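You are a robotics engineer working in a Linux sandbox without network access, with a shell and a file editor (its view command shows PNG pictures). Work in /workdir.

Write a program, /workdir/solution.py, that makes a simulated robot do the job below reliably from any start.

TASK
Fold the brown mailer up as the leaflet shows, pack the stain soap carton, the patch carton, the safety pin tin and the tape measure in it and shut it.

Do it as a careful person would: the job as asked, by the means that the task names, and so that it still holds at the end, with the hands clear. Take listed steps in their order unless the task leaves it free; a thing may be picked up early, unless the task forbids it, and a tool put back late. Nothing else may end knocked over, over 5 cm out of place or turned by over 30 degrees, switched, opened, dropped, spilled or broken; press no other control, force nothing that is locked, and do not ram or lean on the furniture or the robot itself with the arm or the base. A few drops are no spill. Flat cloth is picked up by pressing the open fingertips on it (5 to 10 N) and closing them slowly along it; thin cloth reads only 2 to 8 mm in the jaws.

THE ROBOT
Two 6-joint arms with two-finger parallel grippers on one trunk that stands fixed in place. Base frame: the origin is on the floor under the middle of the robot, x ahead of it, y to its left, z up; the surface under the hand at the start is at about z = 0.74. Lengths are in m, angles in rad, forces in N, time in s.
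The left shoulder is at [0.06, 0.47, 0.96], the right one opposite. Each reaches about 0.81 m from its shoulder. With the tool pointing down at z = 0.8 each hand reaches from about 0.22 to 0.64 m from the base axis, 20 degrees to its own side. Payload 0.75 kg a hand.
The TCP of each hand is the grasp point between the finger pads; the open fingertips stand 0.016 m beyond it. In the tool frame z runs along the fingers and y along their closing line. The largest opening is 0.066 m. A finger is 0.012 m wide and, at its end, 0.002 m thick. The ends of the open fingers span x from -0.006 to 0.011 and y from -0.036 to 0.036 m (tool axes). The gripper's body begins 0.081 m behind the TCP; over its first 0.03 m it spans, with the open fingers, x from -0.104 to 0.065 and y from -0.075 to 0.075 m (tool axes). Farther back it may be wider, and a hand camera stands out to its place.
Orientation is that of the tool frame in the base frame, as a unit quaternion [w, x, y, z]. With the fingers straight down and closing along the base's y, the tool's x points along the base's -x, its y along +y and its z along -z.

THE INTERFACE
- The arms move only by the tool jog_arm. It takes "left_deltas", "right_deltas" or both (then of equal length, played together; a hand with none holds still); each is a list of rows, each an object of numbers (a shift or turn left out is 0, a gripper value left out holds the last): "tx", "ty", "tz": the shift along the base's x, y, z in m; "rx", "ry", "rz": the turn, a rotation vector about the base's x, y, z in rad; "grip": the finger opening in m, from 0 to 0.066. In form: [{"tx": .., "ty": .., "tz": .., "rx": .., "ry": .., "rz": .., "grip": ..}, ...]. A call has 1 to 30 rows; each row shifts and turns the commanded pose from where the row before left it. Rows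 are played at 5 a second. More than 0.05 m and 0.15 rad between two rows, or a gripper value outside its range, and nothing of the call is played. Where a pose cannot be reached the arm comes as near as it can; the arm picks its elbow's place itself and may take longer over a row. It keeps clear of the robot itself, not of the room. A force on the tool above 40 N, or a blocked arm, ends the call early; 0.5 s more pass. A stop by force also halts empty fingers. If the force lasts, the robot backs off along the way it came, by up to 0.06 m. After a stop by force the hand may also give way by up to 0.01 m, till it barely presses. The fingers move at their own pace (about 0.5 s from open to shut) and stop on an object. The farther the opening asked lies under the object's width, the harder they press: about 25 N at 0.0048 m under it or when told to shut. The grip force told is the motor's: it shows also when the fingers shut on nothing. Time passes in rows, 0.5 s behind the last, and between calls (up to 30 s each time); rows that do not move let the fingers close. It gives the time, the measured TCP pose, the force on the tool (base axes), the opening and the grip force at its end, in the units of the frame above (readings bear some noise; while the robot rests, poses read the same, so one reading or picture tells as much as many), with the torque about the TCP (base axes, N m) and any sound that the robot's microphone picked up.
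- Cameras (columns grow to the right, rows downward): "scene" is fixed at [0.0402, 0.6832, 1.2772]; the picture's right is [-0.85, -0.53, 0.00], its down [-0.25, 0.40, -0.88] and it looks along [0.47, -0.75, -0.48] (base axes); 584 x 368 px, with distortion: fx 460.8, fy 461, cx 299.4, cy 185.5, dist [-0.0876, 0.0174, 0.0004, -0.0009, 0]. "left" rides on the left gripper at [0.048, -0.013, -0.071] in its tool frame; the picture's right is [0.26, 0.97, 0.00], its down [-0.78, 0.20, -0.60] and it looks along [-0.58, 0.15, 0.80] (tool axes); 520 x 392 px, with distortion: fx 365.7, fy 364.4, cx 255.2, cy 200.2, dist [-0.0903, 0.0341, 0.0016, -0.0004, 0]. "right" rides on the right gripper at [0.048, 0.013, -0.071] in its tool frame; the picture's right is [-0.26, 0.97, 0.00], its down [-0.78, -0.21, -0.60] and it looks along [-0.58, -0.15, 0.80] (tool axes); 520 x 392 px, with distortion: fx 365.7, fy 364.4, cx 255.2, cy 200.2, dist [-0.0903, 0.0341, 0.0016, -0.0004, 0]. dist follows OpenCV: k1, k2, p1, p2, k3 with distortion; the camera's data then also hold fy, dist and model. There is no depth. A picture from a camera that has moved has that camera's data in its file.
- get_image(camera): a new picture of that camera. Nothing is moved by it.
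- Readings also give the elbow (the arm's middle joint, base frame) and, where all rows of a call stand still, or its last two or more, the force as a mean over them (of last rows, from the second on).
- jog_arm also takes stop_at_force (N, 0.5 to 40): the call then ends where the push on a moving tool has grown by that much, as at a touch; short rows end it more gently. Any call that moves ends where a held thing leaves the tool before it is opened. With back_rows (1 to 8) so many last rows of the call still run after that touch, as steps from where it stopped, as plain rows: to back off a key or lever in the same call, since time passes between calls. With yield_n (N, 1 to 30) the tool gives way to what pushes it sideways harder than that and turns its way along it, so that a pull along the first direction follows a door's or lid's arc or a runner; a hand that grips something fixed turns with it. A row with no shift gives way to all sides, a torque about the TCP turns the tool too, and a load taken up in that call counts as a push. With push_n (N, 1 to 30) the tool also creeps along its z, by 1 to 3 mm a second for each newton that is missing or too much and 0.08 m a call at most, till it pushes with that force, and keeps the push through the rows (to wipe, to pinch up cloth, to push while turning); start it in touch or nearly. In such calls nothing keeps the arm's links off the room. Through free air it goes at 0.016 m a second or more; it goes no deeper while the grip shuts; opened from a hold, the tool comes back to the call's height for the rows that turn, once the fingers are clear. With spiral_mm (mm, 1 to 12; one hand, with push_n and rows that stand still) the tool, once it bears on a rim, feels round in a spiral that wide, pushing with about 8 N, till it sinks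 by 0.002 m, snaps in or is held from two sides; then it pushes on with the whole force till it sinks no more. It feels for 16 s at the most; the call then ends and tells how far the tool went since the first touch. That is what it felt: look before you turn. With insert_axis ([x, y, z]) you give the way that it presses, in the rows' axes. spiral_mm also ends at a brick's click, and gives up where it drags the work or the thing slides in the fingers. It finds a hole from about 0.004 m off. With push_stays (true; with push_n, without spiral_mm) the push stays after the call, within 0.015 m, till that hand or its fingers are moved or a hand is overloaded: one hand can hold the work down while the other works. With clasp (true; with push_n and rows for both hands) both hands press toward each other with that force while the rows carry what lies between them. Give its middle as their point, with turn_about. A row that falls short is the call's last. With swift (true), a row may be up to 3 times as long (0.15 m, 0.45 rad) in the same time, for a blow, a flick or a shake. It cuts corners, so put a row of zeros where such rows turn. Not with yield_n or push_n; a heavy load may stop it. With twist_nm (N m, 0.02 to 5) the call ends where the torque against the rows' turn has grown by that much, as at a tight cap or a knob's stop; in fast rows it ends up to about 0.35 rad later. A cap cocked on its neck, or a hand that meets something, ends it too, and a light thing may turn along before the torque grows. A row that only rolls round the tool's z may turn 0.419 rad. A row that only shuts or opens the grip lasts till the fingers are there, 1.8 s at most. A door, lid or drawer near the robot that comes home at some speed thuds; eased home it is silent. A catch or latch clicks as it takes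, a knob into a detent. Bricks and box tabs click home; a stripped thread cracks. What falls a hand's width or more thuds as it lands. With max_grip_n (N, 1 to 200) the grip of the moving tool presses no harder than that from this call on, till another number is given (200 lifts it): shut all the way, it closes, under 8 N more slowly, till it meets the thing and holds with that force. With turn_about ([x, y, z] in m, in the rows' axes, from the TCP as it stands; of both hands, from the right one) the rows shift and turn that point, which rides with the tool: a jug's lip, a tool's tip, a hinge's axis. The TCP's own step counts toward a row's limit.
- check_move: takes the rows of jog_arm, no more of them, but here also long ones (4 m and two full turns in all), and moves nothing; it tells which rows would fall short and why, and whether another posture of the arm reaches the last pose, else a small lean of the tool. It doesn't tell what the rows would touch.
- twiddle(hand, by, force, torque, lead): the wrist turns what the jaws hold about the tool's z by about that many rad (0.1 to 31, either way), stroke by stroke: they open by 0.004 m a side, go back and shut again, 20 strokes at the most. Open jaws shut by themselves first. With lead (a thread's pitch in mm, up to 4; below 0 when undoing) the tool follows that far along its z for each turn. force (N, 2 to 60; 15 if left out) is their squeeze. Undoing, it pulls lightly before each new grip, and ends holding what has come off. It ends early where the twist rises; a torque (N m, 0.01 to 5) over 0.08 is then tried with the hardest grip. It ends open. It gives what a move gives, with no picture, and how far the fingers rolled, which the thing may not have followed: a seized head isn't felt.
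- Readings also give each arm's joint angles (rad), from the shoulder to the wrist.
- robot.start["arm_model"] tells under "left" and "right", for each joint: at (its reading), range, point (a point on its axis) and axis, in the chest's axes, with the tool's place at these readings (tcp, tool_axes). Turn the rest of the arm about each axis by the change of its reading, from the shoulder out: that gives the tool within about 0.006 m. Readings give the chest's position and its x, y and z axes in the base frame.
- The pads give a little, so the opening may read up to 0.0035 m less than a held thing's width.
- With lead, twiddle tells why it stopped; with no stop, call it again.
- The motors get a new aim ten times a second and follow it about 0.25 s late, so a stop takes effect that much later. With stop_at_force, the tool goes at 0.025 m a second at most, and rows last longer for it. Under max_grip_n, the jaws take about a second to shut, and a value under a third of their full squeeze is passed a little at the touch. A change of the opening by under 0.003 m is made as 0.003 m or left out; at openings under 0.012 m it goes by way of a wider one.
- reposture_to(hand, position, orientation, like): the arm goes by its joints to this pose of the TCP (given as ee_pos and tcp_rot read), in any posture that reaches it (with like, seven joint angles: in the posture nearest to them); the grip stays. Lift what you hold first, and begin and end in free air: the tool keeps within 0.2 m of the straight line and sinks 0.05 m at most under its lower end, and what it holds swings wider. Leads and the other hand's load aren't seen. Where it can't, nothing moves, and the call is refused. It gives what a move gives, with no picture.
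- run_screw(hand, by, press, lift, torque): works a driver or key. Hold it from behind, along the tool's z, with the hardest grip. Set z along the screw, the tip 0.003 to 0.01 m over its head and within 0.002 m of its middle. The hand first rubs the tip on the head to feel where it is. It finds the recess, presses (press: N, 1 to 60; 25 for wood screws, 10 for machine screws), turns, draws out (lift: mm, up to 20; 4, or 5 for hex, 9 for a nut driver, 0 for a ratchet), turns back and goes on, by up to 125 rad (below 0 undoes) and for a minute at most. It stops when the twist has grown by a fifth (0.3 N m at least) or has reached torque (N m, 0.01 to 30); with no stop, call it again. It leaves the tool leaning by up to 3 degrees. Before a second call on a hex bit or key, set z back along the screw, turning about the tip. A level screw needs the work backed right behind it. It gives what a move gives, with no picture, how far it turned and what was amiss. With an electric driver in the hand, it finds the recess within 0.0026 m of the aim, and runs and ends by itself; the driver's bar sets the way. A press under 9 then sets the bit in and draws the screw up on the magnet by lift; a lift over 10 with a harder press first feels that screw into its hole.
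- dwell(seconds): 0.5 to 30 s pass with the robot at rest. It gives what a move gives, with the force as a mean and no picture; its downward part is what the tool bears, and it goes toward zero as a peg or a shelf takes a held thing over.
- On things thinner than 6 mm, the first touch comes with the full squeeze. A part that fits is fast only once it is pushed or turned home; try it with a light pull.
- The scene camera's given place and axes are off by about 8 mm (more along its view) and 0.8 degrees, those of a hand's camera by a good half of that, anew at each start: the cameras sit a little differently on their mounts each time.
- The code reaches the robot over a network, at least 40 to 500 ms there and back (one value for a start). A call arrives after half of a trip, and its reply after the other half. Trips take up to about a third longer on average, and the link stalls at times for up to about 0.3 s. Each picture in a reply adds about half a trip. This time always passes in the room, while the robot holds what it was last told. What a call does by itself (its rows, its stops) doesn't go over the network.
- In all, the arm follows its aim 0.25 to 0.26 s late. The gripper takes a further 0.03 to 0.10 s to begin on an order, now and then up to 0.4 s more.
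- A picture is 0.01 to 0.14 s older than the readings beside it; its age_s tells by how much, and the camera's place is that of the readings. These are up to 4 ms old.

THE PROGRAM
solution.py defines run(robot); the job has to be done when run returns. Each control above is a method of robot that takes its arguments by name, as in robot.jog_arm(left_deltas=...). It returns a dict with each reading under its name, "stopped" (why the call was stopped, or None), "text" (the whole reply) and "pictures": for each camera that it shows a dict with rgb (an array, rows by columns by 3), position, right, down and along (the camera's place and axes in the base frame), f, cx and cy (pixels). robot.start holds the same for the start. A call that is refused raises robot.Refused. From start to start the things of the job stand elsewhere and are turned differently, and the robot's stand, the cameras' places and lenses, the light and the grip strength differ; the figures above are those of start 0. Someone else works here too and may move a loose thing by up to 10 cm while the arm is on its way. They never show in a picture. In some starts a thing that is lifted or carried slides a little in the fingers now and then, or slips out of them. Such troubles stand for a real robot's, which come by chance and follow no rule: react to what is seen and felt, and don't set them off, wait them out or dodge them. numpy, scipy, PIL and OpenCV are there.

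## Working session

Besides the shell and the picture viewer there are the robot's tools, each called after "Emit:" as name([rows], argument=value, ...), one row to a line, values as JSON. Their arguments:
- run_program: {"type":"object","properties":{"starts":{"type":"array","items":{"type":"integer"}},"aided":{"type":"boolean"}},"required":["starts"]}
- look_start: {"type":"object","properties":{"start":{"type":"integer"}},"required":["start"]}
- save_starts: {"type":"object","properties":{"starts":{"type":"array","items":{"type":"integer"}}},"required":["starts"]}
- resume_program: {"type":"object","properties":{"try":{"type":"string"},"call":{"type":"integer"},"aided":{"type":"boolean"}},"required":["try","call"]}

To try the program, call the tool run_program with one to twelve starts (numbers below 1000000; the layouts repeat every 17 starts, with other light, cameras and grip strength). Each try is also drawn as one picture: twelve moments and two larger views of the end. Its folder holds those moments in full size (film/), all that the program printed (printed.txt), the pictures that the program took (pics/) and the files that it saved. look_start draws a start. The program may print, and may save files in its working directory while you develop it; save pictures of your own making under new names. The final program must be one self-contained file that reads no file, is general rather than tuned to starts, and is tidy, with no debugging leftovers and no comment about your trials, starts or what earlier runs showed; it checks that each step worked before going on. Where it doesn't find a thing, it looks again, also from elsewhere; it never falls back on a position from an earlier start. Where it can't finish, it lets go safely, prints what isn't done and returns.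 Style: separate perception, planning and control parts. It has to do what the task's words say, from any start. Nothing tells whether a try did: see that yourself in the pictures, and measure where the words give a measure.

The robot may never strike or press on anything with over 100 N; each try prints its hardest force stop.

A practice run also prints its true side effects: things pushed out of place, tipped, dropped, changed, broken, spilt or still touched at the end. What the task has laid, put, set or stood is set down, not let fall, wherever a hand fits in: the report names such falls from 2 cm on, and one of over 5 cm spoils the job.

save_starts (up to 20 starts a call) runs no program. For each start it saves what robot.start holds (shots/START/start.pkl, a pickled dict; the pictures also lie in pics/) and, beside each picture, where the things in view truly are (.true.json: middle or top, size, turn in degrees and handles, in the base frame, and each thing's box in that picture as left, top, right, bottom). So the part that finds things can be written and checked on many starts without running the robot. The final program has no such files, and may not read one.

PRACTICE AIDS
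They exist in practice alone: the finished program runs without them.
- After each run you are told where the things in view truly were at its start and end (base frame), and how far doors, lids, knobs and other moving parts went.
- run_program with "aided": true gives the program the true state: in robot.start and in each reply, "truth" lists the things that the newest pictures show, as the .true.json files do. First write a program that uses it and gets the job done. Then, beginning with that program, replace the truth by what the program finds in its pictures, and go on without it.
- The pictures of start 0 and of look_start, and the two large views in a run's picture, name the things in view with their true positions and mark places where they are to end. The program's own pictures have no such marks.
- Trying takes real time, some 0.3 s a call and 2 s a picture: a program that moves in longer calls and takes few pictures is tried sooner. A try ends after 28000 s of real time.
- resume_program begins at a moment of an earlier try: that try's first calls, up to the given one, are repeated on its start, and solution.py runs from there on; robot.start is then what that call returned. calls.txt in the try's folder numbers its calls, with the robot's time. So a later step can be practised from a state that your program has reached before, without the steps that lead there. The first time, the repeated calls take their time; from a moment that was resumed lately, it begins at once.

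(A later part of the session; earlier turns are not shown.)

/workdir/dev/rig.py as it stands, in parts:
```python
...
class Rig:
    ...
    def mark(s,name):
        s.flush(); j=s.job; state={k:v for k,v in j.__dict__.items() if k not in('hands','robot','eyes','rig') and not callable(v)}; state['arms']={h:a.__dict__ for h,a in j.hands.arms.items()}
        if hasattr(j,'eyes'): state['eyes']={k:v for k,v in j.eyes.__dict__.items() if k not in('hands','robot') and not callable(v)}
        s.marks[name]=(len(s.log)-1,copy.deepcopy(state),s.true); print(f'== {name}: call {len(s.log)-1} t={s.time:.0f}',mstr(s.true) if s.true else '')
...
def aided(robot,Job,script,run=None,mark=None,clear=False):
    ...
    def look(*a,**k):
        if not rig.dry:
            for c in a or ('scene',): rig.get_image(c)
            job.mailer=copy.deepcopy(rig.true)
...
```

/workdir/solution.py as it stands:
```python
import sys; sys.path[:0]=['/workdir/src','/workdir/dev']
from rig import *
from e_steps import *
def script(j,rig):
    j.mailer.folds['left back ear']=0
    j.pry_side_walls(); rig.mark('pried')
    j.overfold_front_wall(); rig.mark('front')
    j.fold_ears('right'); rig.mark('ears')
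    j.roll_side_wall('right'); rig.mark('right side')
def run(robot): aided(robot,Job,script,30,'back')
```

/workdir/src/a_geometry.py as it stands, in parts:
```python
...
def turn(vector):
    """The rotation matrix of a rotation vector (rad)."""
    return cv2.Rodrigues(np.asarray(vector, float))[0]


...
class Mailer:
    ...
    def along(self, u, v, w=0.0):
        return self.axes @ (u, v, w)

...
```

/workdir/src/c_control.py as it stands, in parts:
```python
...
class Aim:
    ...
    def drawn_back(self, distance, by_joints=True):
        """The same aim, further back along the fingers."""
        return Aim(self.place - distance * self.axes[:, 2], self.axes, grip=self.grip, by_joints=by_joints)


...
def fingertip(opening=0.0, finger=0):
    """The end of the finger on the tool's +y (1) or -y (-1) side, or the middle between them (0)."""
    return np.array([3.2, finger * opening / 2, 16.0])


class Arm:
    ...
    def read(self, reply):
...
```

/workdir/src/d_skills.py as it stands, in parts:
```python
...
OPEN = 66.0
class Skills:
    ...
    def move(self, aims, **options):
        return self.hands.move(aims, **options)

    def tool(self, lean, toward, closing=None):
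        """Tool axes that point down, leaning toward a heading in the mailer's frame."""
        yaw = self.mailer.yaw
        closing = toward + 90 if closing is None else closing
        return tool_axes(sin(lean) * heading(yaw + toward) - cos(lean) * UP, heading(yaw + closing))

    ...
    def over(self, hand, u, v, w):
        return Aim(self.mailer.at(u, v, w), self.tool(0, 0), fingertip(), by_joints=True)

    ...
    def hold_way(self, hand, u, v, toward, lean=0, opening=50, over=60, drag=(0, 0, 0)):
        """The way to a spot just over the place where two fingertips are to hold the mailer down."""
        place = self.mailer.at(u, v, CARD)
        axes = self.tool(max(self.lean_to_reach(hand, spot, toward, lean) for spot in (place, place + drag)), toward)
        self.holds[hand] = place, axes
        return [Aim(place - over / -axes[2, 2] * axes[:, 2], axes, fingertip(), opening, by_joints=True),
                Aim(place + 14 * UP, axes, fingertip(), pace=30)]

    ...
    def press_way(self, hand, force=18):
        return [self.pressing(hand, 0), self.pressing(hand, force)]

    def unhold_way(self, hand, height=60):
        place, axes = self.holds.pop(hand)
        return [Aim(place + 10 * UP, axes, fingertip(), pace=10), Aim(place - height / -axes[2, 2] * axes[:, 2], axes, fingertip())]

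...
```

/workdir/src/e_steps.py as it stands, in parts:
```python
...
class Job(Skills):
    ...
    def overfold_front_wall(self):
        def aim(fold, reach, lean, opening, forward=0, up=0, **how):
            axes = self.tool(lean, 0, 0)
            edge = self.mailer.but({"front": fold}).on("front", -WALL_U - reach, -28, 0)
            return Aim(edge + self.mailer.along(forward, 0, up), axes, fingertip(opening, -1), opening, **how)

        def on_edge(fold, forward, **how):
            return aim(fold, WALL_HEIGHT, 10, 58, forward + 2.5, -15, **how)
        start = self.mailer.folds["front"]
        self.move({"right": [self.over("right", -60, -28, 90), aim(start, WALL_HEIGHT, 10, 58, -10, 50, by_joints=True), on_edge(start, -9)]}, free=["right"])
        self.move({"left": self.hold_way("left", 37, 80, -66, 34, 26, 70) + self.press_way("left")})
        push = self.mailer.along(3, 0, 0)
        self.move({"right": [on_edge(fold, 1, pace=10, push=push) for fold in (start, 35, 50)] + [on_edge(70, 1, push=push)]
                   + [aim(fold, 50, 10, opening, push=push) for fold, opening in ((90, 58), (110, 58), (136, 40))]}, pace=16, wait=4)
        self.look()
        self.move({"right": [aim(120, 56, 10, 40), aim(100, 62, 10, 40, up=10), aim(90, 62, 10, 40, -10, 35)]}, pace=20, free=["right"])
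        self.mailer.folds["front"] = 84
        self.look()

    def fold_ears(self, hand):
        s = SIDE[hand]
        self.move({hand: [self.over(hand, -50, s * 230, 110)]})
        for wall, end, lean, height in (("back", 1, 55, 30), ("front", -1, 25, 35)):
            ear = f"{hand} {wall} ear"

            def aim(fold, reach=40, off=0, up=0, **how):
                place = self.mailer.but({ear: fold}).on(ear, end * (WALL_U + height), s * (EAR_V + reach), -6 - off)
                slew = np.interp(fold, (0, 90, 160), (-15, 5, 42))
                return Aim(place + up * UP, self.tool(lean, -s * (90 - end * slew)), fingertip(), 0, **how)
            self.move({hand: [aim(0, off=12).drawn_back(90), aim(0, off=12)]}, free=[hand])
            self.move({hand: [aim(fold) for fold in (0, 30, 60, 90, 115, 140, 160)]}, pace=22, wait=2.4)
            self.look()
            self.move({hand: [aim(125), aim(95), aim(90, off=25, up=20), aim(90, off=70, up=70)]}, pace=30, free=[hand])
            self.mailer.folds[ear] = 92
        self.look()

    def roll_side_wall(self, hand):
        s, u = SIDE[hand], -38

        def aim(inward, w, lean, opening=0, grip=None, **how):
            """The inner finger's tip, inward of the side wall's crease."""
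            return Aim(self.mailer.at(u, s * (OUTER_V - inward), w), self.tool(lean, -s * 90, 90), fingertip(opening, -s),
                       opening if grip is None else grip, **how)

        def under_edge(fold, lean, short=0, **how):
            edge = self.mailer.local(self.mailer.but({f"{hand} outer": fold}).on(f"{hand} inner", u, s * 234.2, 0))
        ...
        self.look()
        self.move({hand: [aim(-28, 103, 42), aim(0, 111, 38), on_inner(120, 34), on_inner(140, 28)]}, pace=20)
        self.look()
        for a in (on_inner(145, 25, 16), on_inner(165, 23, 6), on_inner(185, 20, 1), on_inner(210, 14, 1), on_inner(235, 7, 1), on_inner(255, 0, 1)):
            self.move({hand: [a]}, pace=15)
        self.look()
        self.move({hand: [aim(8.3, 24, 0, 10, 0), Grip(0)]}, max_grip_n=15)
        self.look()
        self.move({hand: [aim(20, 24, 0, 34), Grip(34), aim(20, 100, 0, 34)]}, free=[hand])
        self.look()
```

```bash
cd /workdir && head -20 runs/034_start0/printed.txt | cut -c1-220; python3 dev/view.py 34 64,66,68,69,70 2>&1 | tail -3; cat dev/view.py | sed -n 60,108p
```

```text
33 pry_side_w L -19,398,172 e-1,-0,2 F3,-3,-0 o66 | R -34,-201,100 e1,1,0 F4,1,-0 o40 | @382,-201,-0.8 lbe=-1  
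34 pry R -37,-210,3 e-1,0,-1 F1,2,12 o66 |   
35 pry R -37,-210,3 e-0,0,-0 F1,1,16 o66 |   
   heel 2.2 step 2.9
36 pry R -38,-207,1 e-1,-2,0 F1,-0,15 o58 g7 |   
   tips [ -38.3 -176.1    2.3] [ -38.6 -233.8    0.4]
37 pry R -38,-196,26 e-0,2,3 F-3,-1,23 o57 g6 | ri=46  
38 pry R -38,-207,75 e0,-1,-2 F-1,-0,-3 o66 | @382,-202,-0.6 rt=-1 ri=14  
39 pry_side_w R -46,98,98 e-3,-2,-2 F-2,-4,-0 o66 |   
40 pry R -36,207,1 e-3,-1,-4 F3,4,12 o66 | lt=0  
41 pry R -36,206,1 e-1,-3,-0 F-1,-4,14 o66 | @382,-205,-0.4   
   heel 1.0 step 3.2
42 pry R -37,208,-0 e-2,3,0 F4,7,12 o60 g7 | li=1  
   tips [-40.5 175.8   0.8] [-40.3 235.5  -1.1]
43 pry R -36,197,25 e-1,-1,4 F-0,-2,17 o60 g7 | @390,-201,2.5 li=46  
44 pry R -38,207,75 e-1,0,-0 F-0,-0,-3 o66 | @377,-205,-1.8 li=20  
== pried: call 45 t=111 @377,-205,-1.8 F=22 B=78 L=4 lbe=-1 li=20 rbe=-1 rt=-1 ri=14 rw=-2
46 overfold_f R -104,-27,22 e-0,1,8 F0,0,1 o60 |   
47 overfold_f L 38,81,4 e1,0,1 F-1,1,22 o26 |   
48 overfold_f R -16,-26,46 e0,-0,5 F-5,-2,2 o40 g2 | @380,-207,-0.2 F=127  
68 l.fing-1~base:-0 l.fing+1~base:-0 r.fing+1~ri:-0
69 l.fing-1~base:-0 l.fing+1~base:-0 r.fing+1~ri:-2
70 l.fing-1~base:-1 l.fing+1~base:-0 r.fing+1~ri:-2
def gpts(op): return np.vstack([hullpts(v) for v,_ in parts(op).values()])
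def clearance(m,poses,lim=6):
    F=m.frames(); W={short(n) if n!='base' else 'base':SAMP[n]@F[n][0].T+F[n][1] for n in PANELS}; out={}
    for h,(p,R,op) in poses.items():
        T=dict(W,beam=BEAM); op=round(op)
        if h=='left' and 'right' in poses: p2,R2,o2=poses['right']; T['hand']=gpts(round(o2))@R2.T+p2
        for k,(V,E) in parts(op).items():
            z=(V@R.T+p)[:,2].min()-TABLE
            if z<lim and 'fing' not in k: out[f'{h[0]}.{k}~table']=z
        for n,P in T.items():
            Q=(P-p)@R; Q=Q[np.linalg.norm(Q-[0,0,-100],axis=1)<190]
            if len(Q):
                for k,(V,E) in parts(op).items():
                    d=(Q@E[:,:3].T+E[:,3]).max(1).min()-(1.5 if n in W else 0)
                    if d<(lim if n in W else 3*lim): out[f'{h[0]}.{k}~{n}']=d
    return out
def cstr(c): return ' '.join(f'{k}:{v:.0f}' for k,v in c.items())
def draw(m,poses,az,el,size=(440,380),scale=0.85,centre=None,items=()):
    fw=-np.array([cos(el)*cos(az),cos(el)*sin(az),sin(el)]); rt=unit(np.cross(fw,UP)) if el<89 else np.array([-sin(az),cos(az),0]); dn=np.cross(fw,rt); A=np.array([rt,dn,fw])
    c=m.at(0,0,70) if centre is None else centre; im=np.full((size[1],size[0],3),235,'u1'); zb=np.full(im.shape[:2],1e9,'f4'); yy,xx=np.mgrid[:size[1],:size[0]]
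    def face(P,col,edge=True):
        q=(P-c)@A.T*scale+[size[0]/2,size[1]/2,0]; n=np.cross(q,np.roll(q,-1,0)).sum(0)
        if abs(n[2])<1e-3: return
        mk=np.zeros(im.shape[:2],'u1'); pts=np.round(q[:,:2]*8).astype('i4'); cv2.fillPoly(mk,[pts],1,shift=3)
        if edge: cv2.polylines(mk,[pts],True,2,1,shift=3)
        i=np.nonzero(mk); z=np.clip(q[0,2]-(n[0]*(i[1]-q[0,0])+n[1]*(i[0]-q[0,1]))/n[2],q[:,2].min(),q[:,2].max()); k=z<zb[i]+0.3; i=(i[0][k],i[1][k]); zb[i]=z[k]
        sh=0.55+0.45*abs(unit(n)@unit([0.3,0.6,0.7])); im[i]=np.where((mk[i]==2)[:,None],np.array(col)*0.35,np.array(col)*sh)
    def solid(V,col):
        H=ConvexHull(V)
        for s in H.simplices: face(V[s],col,False)
    solid(bx((100,180),(-600,600),(790,833)),(150,150,150))
    for n,(R,o) in m.frames().items():
        for w,col in((0,(200,140,70)),(3,(240,200,130))): face(np.c_[PANELS[n][3],np.full(len(PANELS[n][3]),w)]@R.T+o,col)
    for V in items: solid(V,(90,200,90))
    for h,(p,R,op) in poses.items():
        for k,(V,E) in parts(round(op)).items(): solid(V@R.T+p,(np.array((90,120,230) if h=='left' else (230,90,90))*(1 if 'fing' in k else 0.8)))
    return im
def sheet(states,views=((180+20,25),(-90,8)),cols=4,out='/tmp/m.png',**k):
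    T=[]
    for lab,m,poses in states:
        for az,el in views:
            im=draw(m,poses,az,el,**k); cv2.putText(im,lab[:60],(4,14),0,0.42,(0,0,0),1); T.append(im)
    T+=[T[0]*0]*(-len(T)%cols); cv2.imwrite(out,np.vstack([np.hstack(T[i:i+cols]) for i in range(0,len(T),cols)])[...,::-1])
def load(run): return pickle.load(open(glob.glob(f'/workdir/runs/{int(run):03d}_*')[0]+'/log.pkl','rb'))
if __name__=='__main__':
    L=load(sys.argv[1]); calls=[int(a) for a in sys.argv[2].split(',')]; views=eval(sys.argv[3]) if len(sys.argv)>3 else((200,25),(-90,8))
    st=[(f'{i} '+mstr(L[i]['mailer']).split(' ',1)[1],L[i]['mailer'],L[i]['poses']) for i in calls]
    for i in calls: print(i,cstr(clearance(L[i]['mailer'],L[i]['poses'])))
    sheet(st,views,cols=3 if len(views) in(1,3) else 4,size=(400,340),scale=float(sys.argv[4]) if len(sys.argv)>4 else 0.8)
```

View /tmp/m.png

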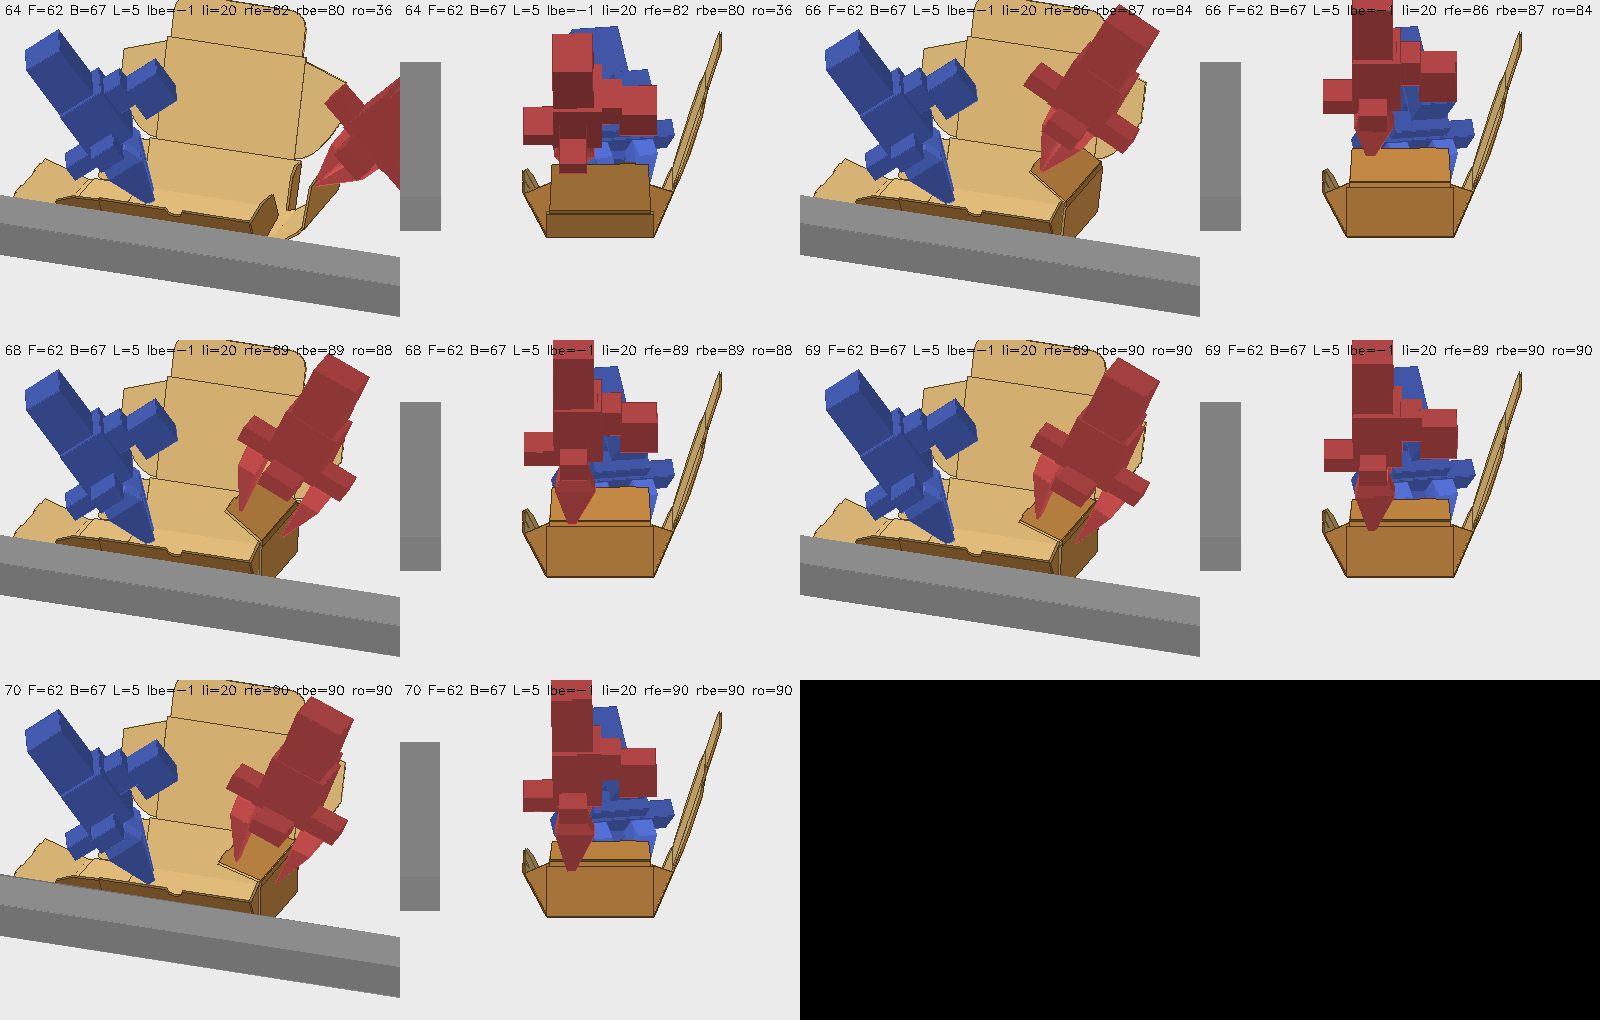

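```bash
cd /workdir && grep -n "overfold_b\|== " runs/030_start0/printed.txt | cut -c1-200; sed -n 1,58p dev/view.py; cat dev/dry.py
```

```text
12:== carried: call 20 t=48 @387,-199,-0.9 B=40 L=3 rw=9
18:== front: call 26 t=61 @384,-201,-1.2 F=22 B=38 L=1 rw=10
19:27 overfold_b L -1,157,4 e-1,-1,1 F-2,4,11 o66 |   
20:28 overfold_b R -53,-127,76 e4,1,4 F3,2,6 o2 | @382,-201,-1.6 F=23 B=139 L=20 lbe=-9 lo=-1 lt=2 lw=-3 rbe=-4 rw=-10  
21:29 overfold_b R -54,-127,74 e2,1,3 F3,3,5 o2 | B=142 L=17 lbe=-13 lo=-0 rbe=-13  
22:31 overfold_b R 76,-188,145 e-2,-1,0 F-2,1,2 o40 | @383,-203,-1.0 B=80 L=4 lw=-0 rbe=-1 rw=-2  
23:== back: call 32 t=80 @383,-203,-1.0 F=22 B=80 L=4 lbe=-13 lt=1 rbe=-1 rw=-2
import sys; sys.path[:0]=['/workdir/src','/workdir/dev']
from c_control import *
from scipy.spatial import ConvexHull
from scipy.optimize import least_squares
import pickle,glob,functools
np.set_printoptions(precision=1,suppress=True,linewidth=160)
NAMES={'front wall':'front','back wall':'back','lid':'lid','tuck flap':'tuck'}
for s_ in HANDS:
    for a_,b_ in(('front ear','front ear'),('back ear','back ear'),('outer wall','outer'),('wall top','top'),('inner wall','inner'),('lid wing','wing')): NAMES[f'{s_} {a_}']=f'{s_} {b_}'
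def short(n): return n[0].upper() if ' ' not in n else ''.join(w[0] for w in n.split())
CEN={n:np.r_[(p[3].min(0)+p[3].max(0))/2,1.5] for n,p in PANELS.items()}
def true_mailer(truth,old=None):
    folds=dict(old.folds) if old else {}; piv={}; x0=None; tilt=0
    for t in truth:
        if t['name']=='brown mailer': x0=np.array([t['centre'][0]*1e3,t['centre'][1]*1e3,t['yaw']+90]); tilt=t['tilt']
        elif t['name'][13:] in NAMES: n=NAMES[t['name'][13:]]; folds[n]=t['now']; piv[n]=(np.array(t['pivot'])*1e3,np.array(t['axis']),np.array(t['centre'])*1e3)
    wt=1
    if x0 is None:
        if not old: return None
        x0=np.r_[old.origin[:2],old.yaw]; wt=0.02
    miss=set()
    for n in piv:
        p=PANELS[n][0]
        while p!='base':
            if p not in piv: miss.add(p)
            p=PANELS[p][0]
    miss=sorted(miss); f0=np.array([folds.get(n,0) for n in miss])
    def make(x): return Mailer(*x[:3],folds|dict(zip(miss,x[3:])))
    def fun(x):
        F=make(x).frames(); r=list((x[:3]-x0)*wt)+list((x[3:]-f0)*0.04)
        for n,(p,a,c) in piv.items():
            R,o=F[n]; d=p-o-R@PANELS[n][1]; ax=R@PANELS[n][2]
            r+=list(d-ax*(d@ax))+list(np.cross(ax,a)*50)+list(0.7*(c-o-R@CEN[n]))
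        return np.array(r)
    m=make(least_squares(fun,np.r_[x0,f0],max_nfev=10).x); m.tilt=tilt; m.listed=set(piv)|set(miss); return m
def mstr(m,keys=None,old=None):
    s=''
    if old is None or np.abs(m.origin-old.origin).max()>0.9 or abs(m.yaw-old.yaw)>0.4: s='@%.0f,%.0f,%.1f '%(*m.origin[:2],m.yaw)
    if getattr(m,'tilt',0): s+=f'tilt{m.tilt} '
    return s+' '.join(f'{short(k)}={v:.0f}' for k,v in m.folds.items() if abs(v-(old.folds[k] if old else 0))>0.9)
def bx(x,y,z): return np.array([(a,b,c) for a in x for b in y for c in z],float)
@functools.lru_cache(200)
def parts(op):
    h=op/2; out={}
    for s in(-1,1): out['fing%+d'%s]=np.array([(x,s*(h+y),z) for z,xs,ys in((16,(-1.7,8),(0,2)),(-50,(-26,23),(5,29)),(-75,(-17,17),(4,31))) for x in xs for y in ys])
    out['rail']=bx((-17,17),(-75,75),(-78,-100)); out['body']=bx((-35,25),(-37,37),(-81,-155))
    out['d405']=bx((-104,-58),(-22,22),(-85,-130)); out['mount']=bx((-60,-30),(-22,22),(-110,-145))
    out['cam']=bx((17,62),(-22,22),(-66,-86)); out['wrist']=bx((-25,25),(-30,30),(-155,-230))
    return {k:(v,ConvexHull(v).equations) for k,v in out.items()}
def poly_samples(P,step=5):
    e=[a+(b-a)*t for a,b in zip(P,np.roll(P,-1,0)) for t in np.linspace(0,1,max(2,int(np.linalg.norm(b-a)/2.5)))]
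    g=np.stack(np.meshgrid(np.arange(P[:,0].min(),P[:,0].max(),step),np.arange(P[:,1].min(),P[:,1].max(),step)),-1).reshape(-1,2)
    g=[p for p in g if cv2.pointPolygonTest(P.astype('f4'),tuple(map(float,p)),False)>0]
    return np.c_[np.array(e+g),np.full(len(e)+len(g),1.5)]
SAMP={n:poly_samples(p[3]) for n,p in PANELS.items()}
BEAM=np.array([(x,y,z) for x,z in [(180,z) for z in range(790,834,6)]+[(x,833) for x in range(60,180,10)] for y in range(-600,600,6)],float)
def hullpts(V):
    H=ConvexHull(V); return np.array([V[a]+(V[b]-V[a])*t for s in H.simplices for a,b in zip(s,np.roll(s,1)) for t in np.linspace(0,1,6)])
import sys; sys.path[:0]=['/workdir','/workdir/dev']
from rig import *
import solution
solution.run(Dry())
if len(sys.argv)>1:
    L=pickle.load(open('/tmp/dry.pkl','rb')); views=eval(sys.argv[2]) if len(sys.argv)>2 else((200,30),(-80,10))
    sheet([(f'{i}',L[i]['mailer'],L[i]['poses']) for i in map(int,sys.argv[1].split(','))],views,cols=4,size=(380,320),scale=0.7)
```

```bash
cd /workdir && python3 - <<'E'
import re
s=open('src/e_steps.py').read()
s=s.replace('''for fold, opening in ((90, 58), (110, 58), (136, 40))]}, pace=16, wait=4)
        self.look()
        self.move({"right": [aim(120, 56, 10, 40), aim(100, 62, 10, 40, up=10), aim(90, 62, 10, 40, -10, 35)]}, pace=20, free=["right"])''','''for fold, opening in ((90, 58), (110, 58), (136, 40))]}, pace=16)
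        self.look()
        self.move({"right": [aim(150, 50, 10, 40, push=-5 * UP)]}, pace=10)
        self.look()
        self.move({"right": [aim(164, 50, 10, 40, push=-7 * UP)]}, pace=10, wait=1)
        self.look()
        self.move({"right": [aim(140, 50, 10, 40), aim(120, 56, 10, 40), aim(100, 62, 10, 40, up=10), aim(90, 62, 10, 40, -10, 35)]}, pace=20, free=["right"])''')
s=s.replace('(("back", 1, 55, 30), ("front", -1, 25, 35))','(("back", 1, 50, 18), ("front", -1, 25, 18))').replace('pace=22, wait=2.4','pace=22, wait=0.6')
s=s.replace('''    def roll_side_wall(self''','''    def nudge_back_wall(self):
        def aim(fold, off=0):
            return Aim(self.mailer.but({"back": fold}).on("back", WALL_U + 45, -85, -4 - off), self.tool(55, 125), fingertip(), 0)
        now = self.mailer.folds["back"]
        self.move({"right": [self.over("right", -30, -260, 110), aim(now, 15).drawn_back(90), aim(now, 15)]}, free=["right"])
        self.move({"right": [aim(now), aim(93)]}, pace=12, wait=0.4)
        self.look()
        self.move({"right": [aim(now, 15), aim(now, 15).drawn_back(90, False)]}, pace=15, free=["right"])
        self.look()

    def roll_side_wall(self''')
open('src/e_steps.py','w').write(s)
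E
cat > solution.py <<'E'
import sys; sys.path[:0]=['/workdir/src','/workdir/dev']
from rig import *
from e_steps import *
def script(j,rig):
    j.overfold_front_wall(); rig.mark('front')
    j.fold_ears('right'); rig.mark('ears')
    j.nudge_back_wall(); rig.mark('nudged')
    j.roll_side_wall('right'); rig.mark('right side')
def run(robot): aided(robot,Job,script,34,'pried')
E
python3 dev/dry.py | cut -c1-220
```

```text
46 overfold_f R -103,-28,14 o58 |  r.rail~beam:2@21 
47 overfold_f L 37,80,3 o26 |  r.rail~beam:2@0 l.rail~lw:-0@10 
48 overfold_f R -12,-28,41 o40 |  r.rail~beam:12@0 r.fing-1~F:-4@1 
49 overfold_f R -4,-28,31 o40 |   
50 overfold_f R 1,-28,20 o40 |   
51 overfold_f R -58,-28,102 o40 |   
== front: call 51 t=19 @377,-205,-1.8 F=22 B=78 L=4 lbe=-1 li=20 rbe=-1 rt=-1 ri=14 rw=-2
52 fold_ears R -50,-230,110 o40 | F=84  
53 fold_ears R 89,-140,15 o0 |  r.d405~rw:-1@21 
54 fold_ears R 50,-65,23 o0 |  r.fing+1~rbe:-7@0 r.d405~rw:-3@0 
55 fold_ears R 31,-178,97 o0 |   
56 fold_ears R -88,-140,17 o0 | rbe=92  
57 fold_ears R -48,-65,22 o0 |  r.fing-1~rfe:-8@0 r.fing+1~rfe:-5@1 
58 fold_ears R -29,-178,94 o0 |   
== ears: call 58 t=44 @377,-205,-1.8 F=22 B=78 L=4 lbe=-1 li=20 rbe=-1 rt=-1 ri=14 rw=-2
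59 nudge_back R 96,-85,41 o0 | rfe=92  
60 nudge_back R 96,-85,41 o0 |  r.d405~rw:-2@8 
61 nudge_back R 70,-85,47 o0 |  r.body~rw:-5@2 r.d405~rw:-15@2 r.fing+1~B:-3@1 r.d405~L:-1@2 r.fing+1~rw:-12@2 r.fing-1~B:-5@2 r.fing-1~L:-5@2 r.d405~T:2@2 r.fing+1~rbe:-5@2 r.fing-1~rw:-3@2 r.rail~rw:2@2 r.mount~rw:1@2 
62 nudge_back R 138,-145,93 o0 |  r.fing+1~rw:-7@0 r.body~rw:1@0 r.d405~rw:-10@0 
== nudged: call 62 t=58 @377,-205,-1.8 F=22 B=78 L=4 lbe=-1 li=20 rbe=-1 rt=-1 ri=14 rw=-2
63 roll_side_ R -38,-235,-1 o0 |   
64 roll_side_ R -38,-167,94 o0 |  r.fing+1~ri:-4@1 r.fing-1~ri:-4@2 
65 roll_side_ R -38,-71,95 o0 |   
66 roll_side_ R -38,-95,80 o58 |   
67 roll_side_ R -38,-86,67 o57 |   
68 roll_side_ R -38,-82,54 o54 |   
69 roll_side_ R -38,-84,40 o48 |   
70 roll_side_ R -38,-90,31 o36 |   
71 roll_side_ R -38,-96,26 o23 |   
72 roll_side_ R -38,-100,24 o0 |   
73 roll_side_ R -38,-100,100 o34 |   
== right side: call 73 t=77 @377,-205,-1.8 F=22 B=78 L=4 lbe=-1 li=20 rbe=-1 rt=-1 ri=14 rw=-2
```

```bash
cd /workdir && sed -i 's/WALL_U + 45, -85, -4 - off), self.tool(55, 125)/WALL_U + 45, -88, -5 - off), self.tool(68, 134)/' src/e_steps.py && python3 dev/dry.py | cut -c1-220 | grep nudge
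```

```text
(no output)
```

Emit:
resume_program(try="runs/034_start0", call=45, aided=true)

```text
start 0: the program ran to its end; ended at 157 s after 20 calls; force stops 0; side effects: kit mailer is still touched; picture: runs/035_start0/film.png
truly, at the start (base frame, m): brown mailer middle [0.346, -0.151, 0.741], turned -104.0 degrees; stain soap carton middle [0.353, 0.232, 0.757], turned 0.0 degrees; brown mailer inside top [0.35, -0.152, 0.743], turned -104.0 degrees; patch carton middle [0.475, 0.148, 0.756], turned 0.0 degrees; safety pin tin middle [0.353, 0.148, 0.757], turned -90.0 degrees; tape measure middle [0.477, 0.232, 0.756], turned 0.0 degrees; brown mailer front wall middle [0.251, -0.127, 0.741], turned to 0.0 degrees (shut 90.0, open 0.0); brown mailer left outer wall middle [0.379, -0.02, 0.741], turned to 0.0 degrees (shut 90.0, open 0.0); brown mailer back wall middle [0.441, -0.174, 0.741], turned to -0.0 degrees (shut 90.0, open 0.0); brown mailer left front ear middle [0.283, -0.002, 0.741], turned to -0.0 degrees (shut 90.0, open 0.0); brown mailer left wall top middle [0.387, 0.014, 0.741], turned to 0.0 degrees (shut 90.0, open 0.0); brown mailer left back ear middle [0.471, -0.048, 0.741], turned to 0.0 degrees (shut 90.0, open 0.0); brown mailer left inner wall middle [0.395, 0.047, 0.741], turned to 0.0 degrees (shut 90.0, open 0.0); brown mailer right outer wall middle [0.314, -0.282, 0.741], turned to 0.0 degrees (shut 90.0, open 0.0); brown mailer right back ear middle [0.409, -0.3, 0.741], turned to 0.0 degrees (shut 90.0, open 0.0); brown mailer right wall top middle [0.305, -0.316, 0.741], turned to 0.0 degrees (shut 90.0, open 0.0)
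truly, at the end (base frame, m): brown mailer middle [0.379, -0.206, 0.741], turned -91.0 degrees; stain soap carton middle [0.353, 0.232, 0.757], turned 0.0 degrees; brown mailer inside top [0.383, -0.206, 0.743], turned -91.0 degrees; patch carton middle [0.475, 0.148, 0.756], turned 0.0 degrees; safety pin tin middle [0.353, 0.148, 0.757], turned -90.0 degrees; tape measure middle [0.477, 0.232, 0.756], turned 0.0 degrees; brown mailer left back ear middle [0.458, -0.077, 0.77], turned to -1.3 degrees (shut 90.0, open 0.0); brown mailer left outer wall middle [0.381, -0.071, 0.742], turned to 0.1 degrees (shut 90.0, open 0.0); brown mailer left wall top middle [0.381, -0.036, 0.742], turned to -0.1 degrees (shut 90.0, open 0.0); brown mailer back wall middle [0.456, -0.207, 0.771], turned to 70.5 degrees (shut 90.0, open 0.0); brown mailer right inner wall middle [0.377, -0.409, 0.749], turned to 14.7 degrees (shut 90.0, open 0.0); brown mailer right front ear middle [0.293, -0.331, 0.769], turned to -27.9 degrees (shut 90.0, open 0.0); brown mailer right wall top middle [0.377, -0.376, 0.742], turned to -1.2 degrees (shut 90.0, open 0.0); brown mailer left inner wall middle [0.382, -0.004, 0.752], turned to 20.0 degrees (shut 90.0, open 0.0); brown mailer right outer wall middle [0.377, -0.341, 0.742], turned to 0.1 degrees (shut 90.0, open 0.0); brown mailer left front ear middle [0.296, -0.078, 0.769], turned to -27.3 degrees (shut 90.0, open 0.0)
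truly, parts that move: brown mailer front wall turns from 90 (shut) to 0 (open) degrees: 0 at the start, 0 to 155.4 on the way, 81 at the end; brown mailer left outer wall turns from 90 (shut) to 0 (open) degrees: 0 at the start, -0.1 to 0.1 on the way, 0.1 at the end; brown mailer back wall turns from 90 (shut) to 0 (open) degrees: -0 at the start, -0 to 79.9 on the way, 70.5 at the end; brown mailer left front ear turns from 90 (shut) to 0 (open) degrees: -0 at the start, -59 to 0.8 on the way, -27.3 at the end; brown mailer left wall top turns from 90 (shut) to 0 (open) degrees: 0 at the start, -0.2 to 1.3 on the way, -0.1 at the end; brown mailer left back ear turns from 90 (shut) to 0 (open) degrees: 0 at the start, -1.3 to 0 on the way, -1.3 at the end; brown mailer left inner wall turns from 90 (shut) to 0 (open) degrees: 0 at the start, 0 to 46.5 on the way, 20 at the end; brown mailer right outer wall turns from 90 (shut) to 0 (open) degrees: 0 at the start, -0.1 to 0.3 on the way, 0.1 at the end
46 overfold_f R -103,-27,22 e0,1,8 F2,1,1 o60 |   
47 overfold_f L 36,81,4 e-0,0,1 F-3,4,20 o26 |   
48 overfold_f R -15,-27,48 e-1,-0,7 F-5,-3,3 o48 g1 | @379,-206,-1.0 F=124  
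50 overfold_f R -8,-27,39 e-4,1,7 F-5,-1,12 o40 | F=138 lfe=-6 rfe=-6  
52 overfold_f R 0,-26,27 e-1,2,7 F-6,-3,20 o40 | F=155 lfe=-56 rfe=-56  
54 overfold_f R -59,-28,107 e-1,0,5 F2,2,-2 o40 | F=84 lfe=-27 rfe=-27  
== front: call 55 t=131 @379,-206,-0.7 F=84 B=78 L=4 lfe=-27 lbe=-1 li=20 rfe=-27 rbe=-1 rt=-1 ri=15 rw=-2
56 fold_ears R -50,-230,113 e0,-0,3 F3,1,-0 o40 | rt=1  
57 fold_ears R 87,-140,19 e-2,0,4 F0,-0,1 o0 g1 | rbe=2 rt=-1  
58 fold_ears R 49,-66,25 e-1,-1,2 F1,-0,-1 o0 g1 | B=70 rbe=147  
60 fold_ears R 34,-178,102 e-1,-0,0 F-0,1,-2 o0 g2 | rbe=79  
61 fold_ears R -85,-141,20 e3,-1,3 F-0,-2,3 o0 g1 | F=80 rfe=-32  
62 fold_ears R -50,-65,22 e-3,0,0 F-3,-1,1 o0 g2 | F=81 rfe=-28  
64 fold_ears R -30,-178,94 e-0,-1,-1 F-1,0,-2 o0 |   
== ears: call 65 t=157 @379,-206,-0.7 F=81 B=70 L=4 lfe=-27 lbe=-1 li=20 rfe=-28 rbe=79 rt=-1 ri=15 rw=-2
 15)]}, free=["right"])
    ~~~~~~~~~^^^^^^^^^^^^^^^^^^^^^^^^^^^^^^^^^^^^^^^^^^^^^^^^^^^^^^^^^^^^^^^^^^^^^^^^^^^^^^^^^^^^^^^^^^^^^^^^^^^^^^^^^^^^
  File "/workdir/src/d_skills.py", line 14, in move
    return self.hands.move(aims, **options)
           ~~~~~~~~~~~~~~~^^^^^^^^^^^^^^^^^
  File "/workdir/src/c_control.py", line 153, in move
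    rows = {hand: self.arms[hand].rows(way, pace, twist) for hand, way in aims.items()}
                  ~~~~~~~~~~~~~~~~~~~~^^^^^^^^^^^^^^^^^^
  File "/workdir/src/c_control.py", line 109, in rows
    first, last, push = self.goal, self.readings_for(aim.place, aim.axes), self.push
                                   ~~~~~~~~~~~~~~~~~^^^^^^^^^^^^^^^^^^^^^
  File "/workdir/src/c_control.py", line 98, in readings_for
    raise Trouble(f"the {self.hand} hand cannot reach {np.round(place)}")
c_control.Trouble: the right hand cannot reach [ 546. -366.  819.]
```

```bash
cd /workdir && python3 - <<'E'
s=open('src/e_steps.py').read()
a=s.index('''for fold, opening in ((90, 58), (110, 58), (136, 40))]}, pace=16)'''); b=s.index('''        self.mailer.folds["front"] = 84''')
s=s[:a]+'''for fold, opening in ((90, 58), (110, 58), (142, 40))]}, pace=16, wait=2)
        self.look()
        self.move({"right": [aim(120, 56, 10, 40), aim(100, 62, 10, 40, up=10), aim(90, 62, 10, 40, -10, 35)]}, pace=20, free=["right"])
'''+s[b:].replace('["front"] = 84','["front"] = 76')
s=s.replace('(("back", 1, 50, 18), ("front", -1, 25, 18))','(("back", 1, 55, 30), ("front", -1, 25 if hand == "right" else 42, 35))').replace('pace=22, wait=0.6','pace=22, wait=1')
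s=s.replace('self.mailer.folds[ear] = 92','self.mailer.folds[ear] = 82')
s=s.replace('''        self.move({hand: [self.over(hand, -50, s * 230, 110)]})
''','''        self.move({hand: [Aim(self.mailer.at(-30, s * 230, 110), self.tool(30, -s * 90), fingertip(), by_joints=True)]})
''')
a=s.index('    def nudge_back_wall'); b=s.index('    def roll_side_wall')
s=s[:a]+'''    def square_walls(self):
        """The left fingers lie across the top edges of the left ears, press and close, which draws both walls upright."""
        def aim(opening, w, force=0, **how):
            return Aim(self.mailer.at(0, EAR_V - 16, w), self.tool(68, -90), (8, 0, 16), opening, -force * UP, **how)
        self.move({"left": [aim(OPEN, 85).drawn_back(70), aim(OPEN, 85), aim(OPEN, 74, pace=15)]}, free=["left"])
        self.move({"left": [aim(OPEN, 64, 0, pace=6), aim(OPEN, 63, 5)]}, max_grip_n=200)
        self.look()
        self.move({"left": [aim(opening, w, 7) for opening, w in ((60, 62), (54, 60.5), (48, 59), (42, 57), (36, 55), (30, 53), (24, 51))]})
        self.look()
        self.move({"left": [aim(20, 50, 14)]})
        self.holds["left"] = self.mailer.at(0, EAR_V - 16, 50), self.tool(68, -90)
        self.mailer.folds.update(front=90, back=90)
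        self.look()

'''+s[b:]
open('src/e_steps.py','w').write(s)
E
cat > solution.py <<'E'
import sys; sys.path[:0]=['/workdir/src','/workdir/dev']
from rig import *
from e_steps import *
def script(j,rig):
    j.move({"right": j.hold_way("right", 0, -150, 90, 25, 40) + j.press_way("right")})
    j.move({"left": j.unhold_way("left", 110)}, free=["left"])
    j.fold_ears('left'); rig.mark('left ears')
    j.square_walls(); rig.mark('square')
    j.move({"right": j.unhold_way("right", 70)}, free=["right"])
    j.roll_side_wall('right'); rig.mark('right side')
def run(robot): aided(robot,Job,script,34,'ears')
E
python3 dev/dry.py | cut -c1-220
```

```text
63 script R -0,-150,3 o40 |   
64 script L 7,149,113 o26 |   
65 fold_ears L -30,230,110 o26 |   
d: [aim(0, off=12).drawn_back(90), aim(0, off=12)]}, free=[hand])
    ~~~~~~~~~^^^^^^^^^^^^^^^^^^^^^^^^^^^^^^^^^^^^^^^^^^^^^^^^^^^^^^^^^^^^^^^^^^^^^^
  File "/workdir/src/d_skills.py", line 14, in move
    return self.hands.move(aims, **options)
           ~~~~~~~~~~~~~~~^^^^^^^^^^^^^^^^^
  File "/workdir/src/c_control.py", line 153, in move
    rows = {hand: self.arms[hand].rows(way, pace, twist) for hand, way in aims.items()}
                  ~~~~~~~~~~~~~~~~~~~~^^^^^^^^^^^^^^^^^^
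  File "/workdir/src/c_control.py", line 109, in rows
    first, last, push = self.goal, self.readings_for(aim.place, aim.axes), self.push
                                   ~~~~~~~~~~~~~~~~~^^^^^^^^^^^^^^^^^^^^^
  File "/workdir/src/c_control.py", line 98, in readings_for
    raise Trouble(f"the {self.hand} hand cannot reach {np.round(place)}")
c_control.Trouble: the left hand cannot reach [480. -56. 773.]
```

```bash
cd /workdir && sed -i 's/(("back", 1, 55, 30), ("front"/(("back", 1, 58, 34), ("front"/; s/(-15, 5, 42))/(-3, 5, 42))/' src/e_steps.py && python3 dev/dry.py | cut -c1-260
```

```text
63 script R -0,-150,3 o40 |   
64 script L 7,149,113 o26 |   
65 fold_ears L -30,230,110 o26 |   
66 fold_ears L 98,140,25 o0 |   
67 fold_ears L 61,65,41 o0 |  l.fing-1~lbe:-4@0 
68 fold_ears L 43,178,118 o0 |   
69 fold_ears L -100,140,23 o0 | lbe=82 l.fing+1~lfe:-4@6 
 (0, 30, 60, 90, 115, 140, 160)]}, pace=22, wait=1)
    ~~~~~~~~~^^^^^^^^^^^^^^^^^^^^^^^^^^^^^^^^^^^^^^^^^^^^^^^^^^^^^^^^^^^^^^^^^^^^^^^^^^^^^^^^^
  File "/workdir/src/d_skills.py", line 14, in move
    return self.hands.move(aims, **options)
           ~~~~~~~~~~~~~~~^^^^^^^^^^^^^^^^^
  File "/workdir/src/c_control.py", line 153, in move
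    rows = {hand: self.arms[hand].rows(way, pace, twist) for hand, way in aims.items()}
                  ~~~~~~~~~~~~~~~~~~~~^^^^^^^^^^^^^^^^^^
  File "/workdir/src/c_control.py", line 109, in rows
    first, last, push = self.goal, self.readings_for(aim.place, aim.axes), self.push
                                   ~~~~~~~~~~~~~~~~~^^^^^^^^^^^^^^^^^^^^^
  File "/workdir/src/c_control.py", line 98, in readings_for
    raise Trouble(f"the {self.hand} hand cannot reach {np.round(place)}")
c_control.Trouble: the left hand cannot reach [ 322. -135.  796.]
```

```bash
cd /workdir && sed -i 's/(("back", 1, 58, 34), ("front", -1, 25 if hand == "right" else 42, 35))/(("back", 1, 57, 34), ("front", -1, 57, 36))/; s/(-3, 5, 42))/(-3, 5, 27))/' src/e_steps.py && python3 dev/dry.py | cut -c1-260
```

```text
63 script R -0,-150,3 o40 |   
64 script L 7,149,113 o26 |   
65 fold_ears L -30,230,110 o26 |   
66 fold_ears L 98,140,25 o0 |   
67 fold_ears L 61,65,41 o0 |  l.fing-1~lbe:-4@0 
68 fold_ears L 43,178,118 o0 |   
69 fold_ears L -101,140,24 o0 | lbe=82  
70 fold_ears L -65,65,43 o0 |  l.fing+1~lfe:-5@0 
71 fold_ears L -48,178,122 o0 |   
== left ears: call 71 t=24 @380,-207,-0.2 F=62 B=67 L=5 lbe=-1 li=20 rfe=82 rbe=80 ri=15 rw=-2
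72 square_wal L 0,82,78 o66 | lfe=82  
73 square_wal L 0,82,67 o66 |  l.fing-1~lfe:-4@2 
74 square_wal L 0,82,55 o24 |  l.fing-1~lfe:-6@1 l.fing+1~lbe:-6@3 
75 square_wal L 0,82,54 o20 |   
== square: call 75 t=31 @380,-207,-0.2 F=62 B=67 L=5 lbe=-1 li=20 rfe=82 rbe=80 ri=15 rw=-2
76 script R -0,-183,73 o40 | F=90 B=90  
77 roll_side_ R -38,-235,1 o0 |   
78 roll_side_ R -38,-165,95 o0 |  r.fing+1~ri:-4@1 r.fing-1~ri:-4@2 
79 roll_side_ R -38,-71,95 o0 |  r.d405~rw:-0@6 
80 roll_side_ R -38,-95,80 o58 |  r.d405~rw:-4@1 
81 roll_side_ R -38,-86,67 o57 |  r.d405~rw:-13@1 
82 roll_side_ R -38,-82,54 o54 |  r.d405~L:2@0 r.d405~rw:-13@0 
83 roll_side_ R -38,-84,40 o48 |  r.d405~L:-5@0 r.d405~rw:-12@0 
84 roll_side_ R -38,-90,31 o36 |  r.d405~L:-11@0 r.d405~rw:-12@0 
85 roll_side_ R -38,-96,26 o23 |  r.d405~L:-12@0 r.d405~rw:-12@0 
86 roll_side_ R -38,-100,24 o0 |  r.d405~L:-12@0 r.fing-1~rfe:-4@0 r.d405~rw:-12@0 
87 roll_side_ R -38,-100,100 o34 |  r.d405~L:-15@2 r.d405~rw:-14@2 r.d405~T:-10@3 
== right side: call 87 t=52 @380,-207,-0.2 F=62 B=67 L=5 lbe=-1 li=20 rfe=82 rbe=80 ri=15 rw=-2
```

```bash
cd /workdir && python3 - <<'E'
s=open('src/e_steps.py').read()
s=s.replace('''            return Aim(self.mailer.at(u, s * (OUTER_V - inward), w), self.tool(lean, -s * 90, 90), fingertip(opening, -s),
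                       opening if grip is None else grip, **how)''','''            axes = turn(self.mailer.along(0, -11 * DEG)) @ self.tool(lean, -s * 90, 90)
            return Aim(self.mailer.at(u, s * (OUTER_V - inward), w), axes, fingertip(opening, -s), opening if grip is None else grip, **how)''')
s=s.replace("s, u = SIDE[hand], -38","s, u = SIDE[hand], -32").replace("aim(20, 100, 0, 34)]","aim(20, 100, 0, 34).drawn_back(10)]")
open('src/e_steps.py','w').write(s)
E
python3 dev/dry.py | cut -c1-260 | tail -12
```

```text
77 roll_side_ R -32,-235,1 o0 |   
78 roll_side_ R -32,-165,95 o0 |  r.fing+1~ri:-4@1 r.fing-1~ri:-4@2 
79 roll_side_ R -32,-71,95 o0 |   
80 roll_side_ R -30,-95,80 o58 |   
81 roll_side_ R -30,-86,67 o57 |  r.d405~rw:-1@1 
82 roll_side_ R -30,-82,54 o54 |  r.d405~L:1@0 r.d405~rw:0@0 
83 roll_side_ R -31,-84,41 o48 |  r.d405~L:2@0 r.d405~rw:2@0 
84 roll_side_ R -32,-90,31 o36 |  r.d405~L:3@0 r.d405~rw:3@0 
85 roll_side_ R -32,-96,26 o23 |  r.d405~rw:4@0 
86 roll_side_ R -32,-100,24 o0 |  r.fing-1~rfe:-4@0 
87 roll_side_ R -34,-100,110 o34 |  r.d405~L:0@2 r.d405~T:-1@3 r.d405~rw:0@2 
== right side: call 87 t=52 @380,-207,-0.2 F=62 B=67 L=5 lbe=-1 li=20 rfe=82 rbe=80 ri=15 rw=-2
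```

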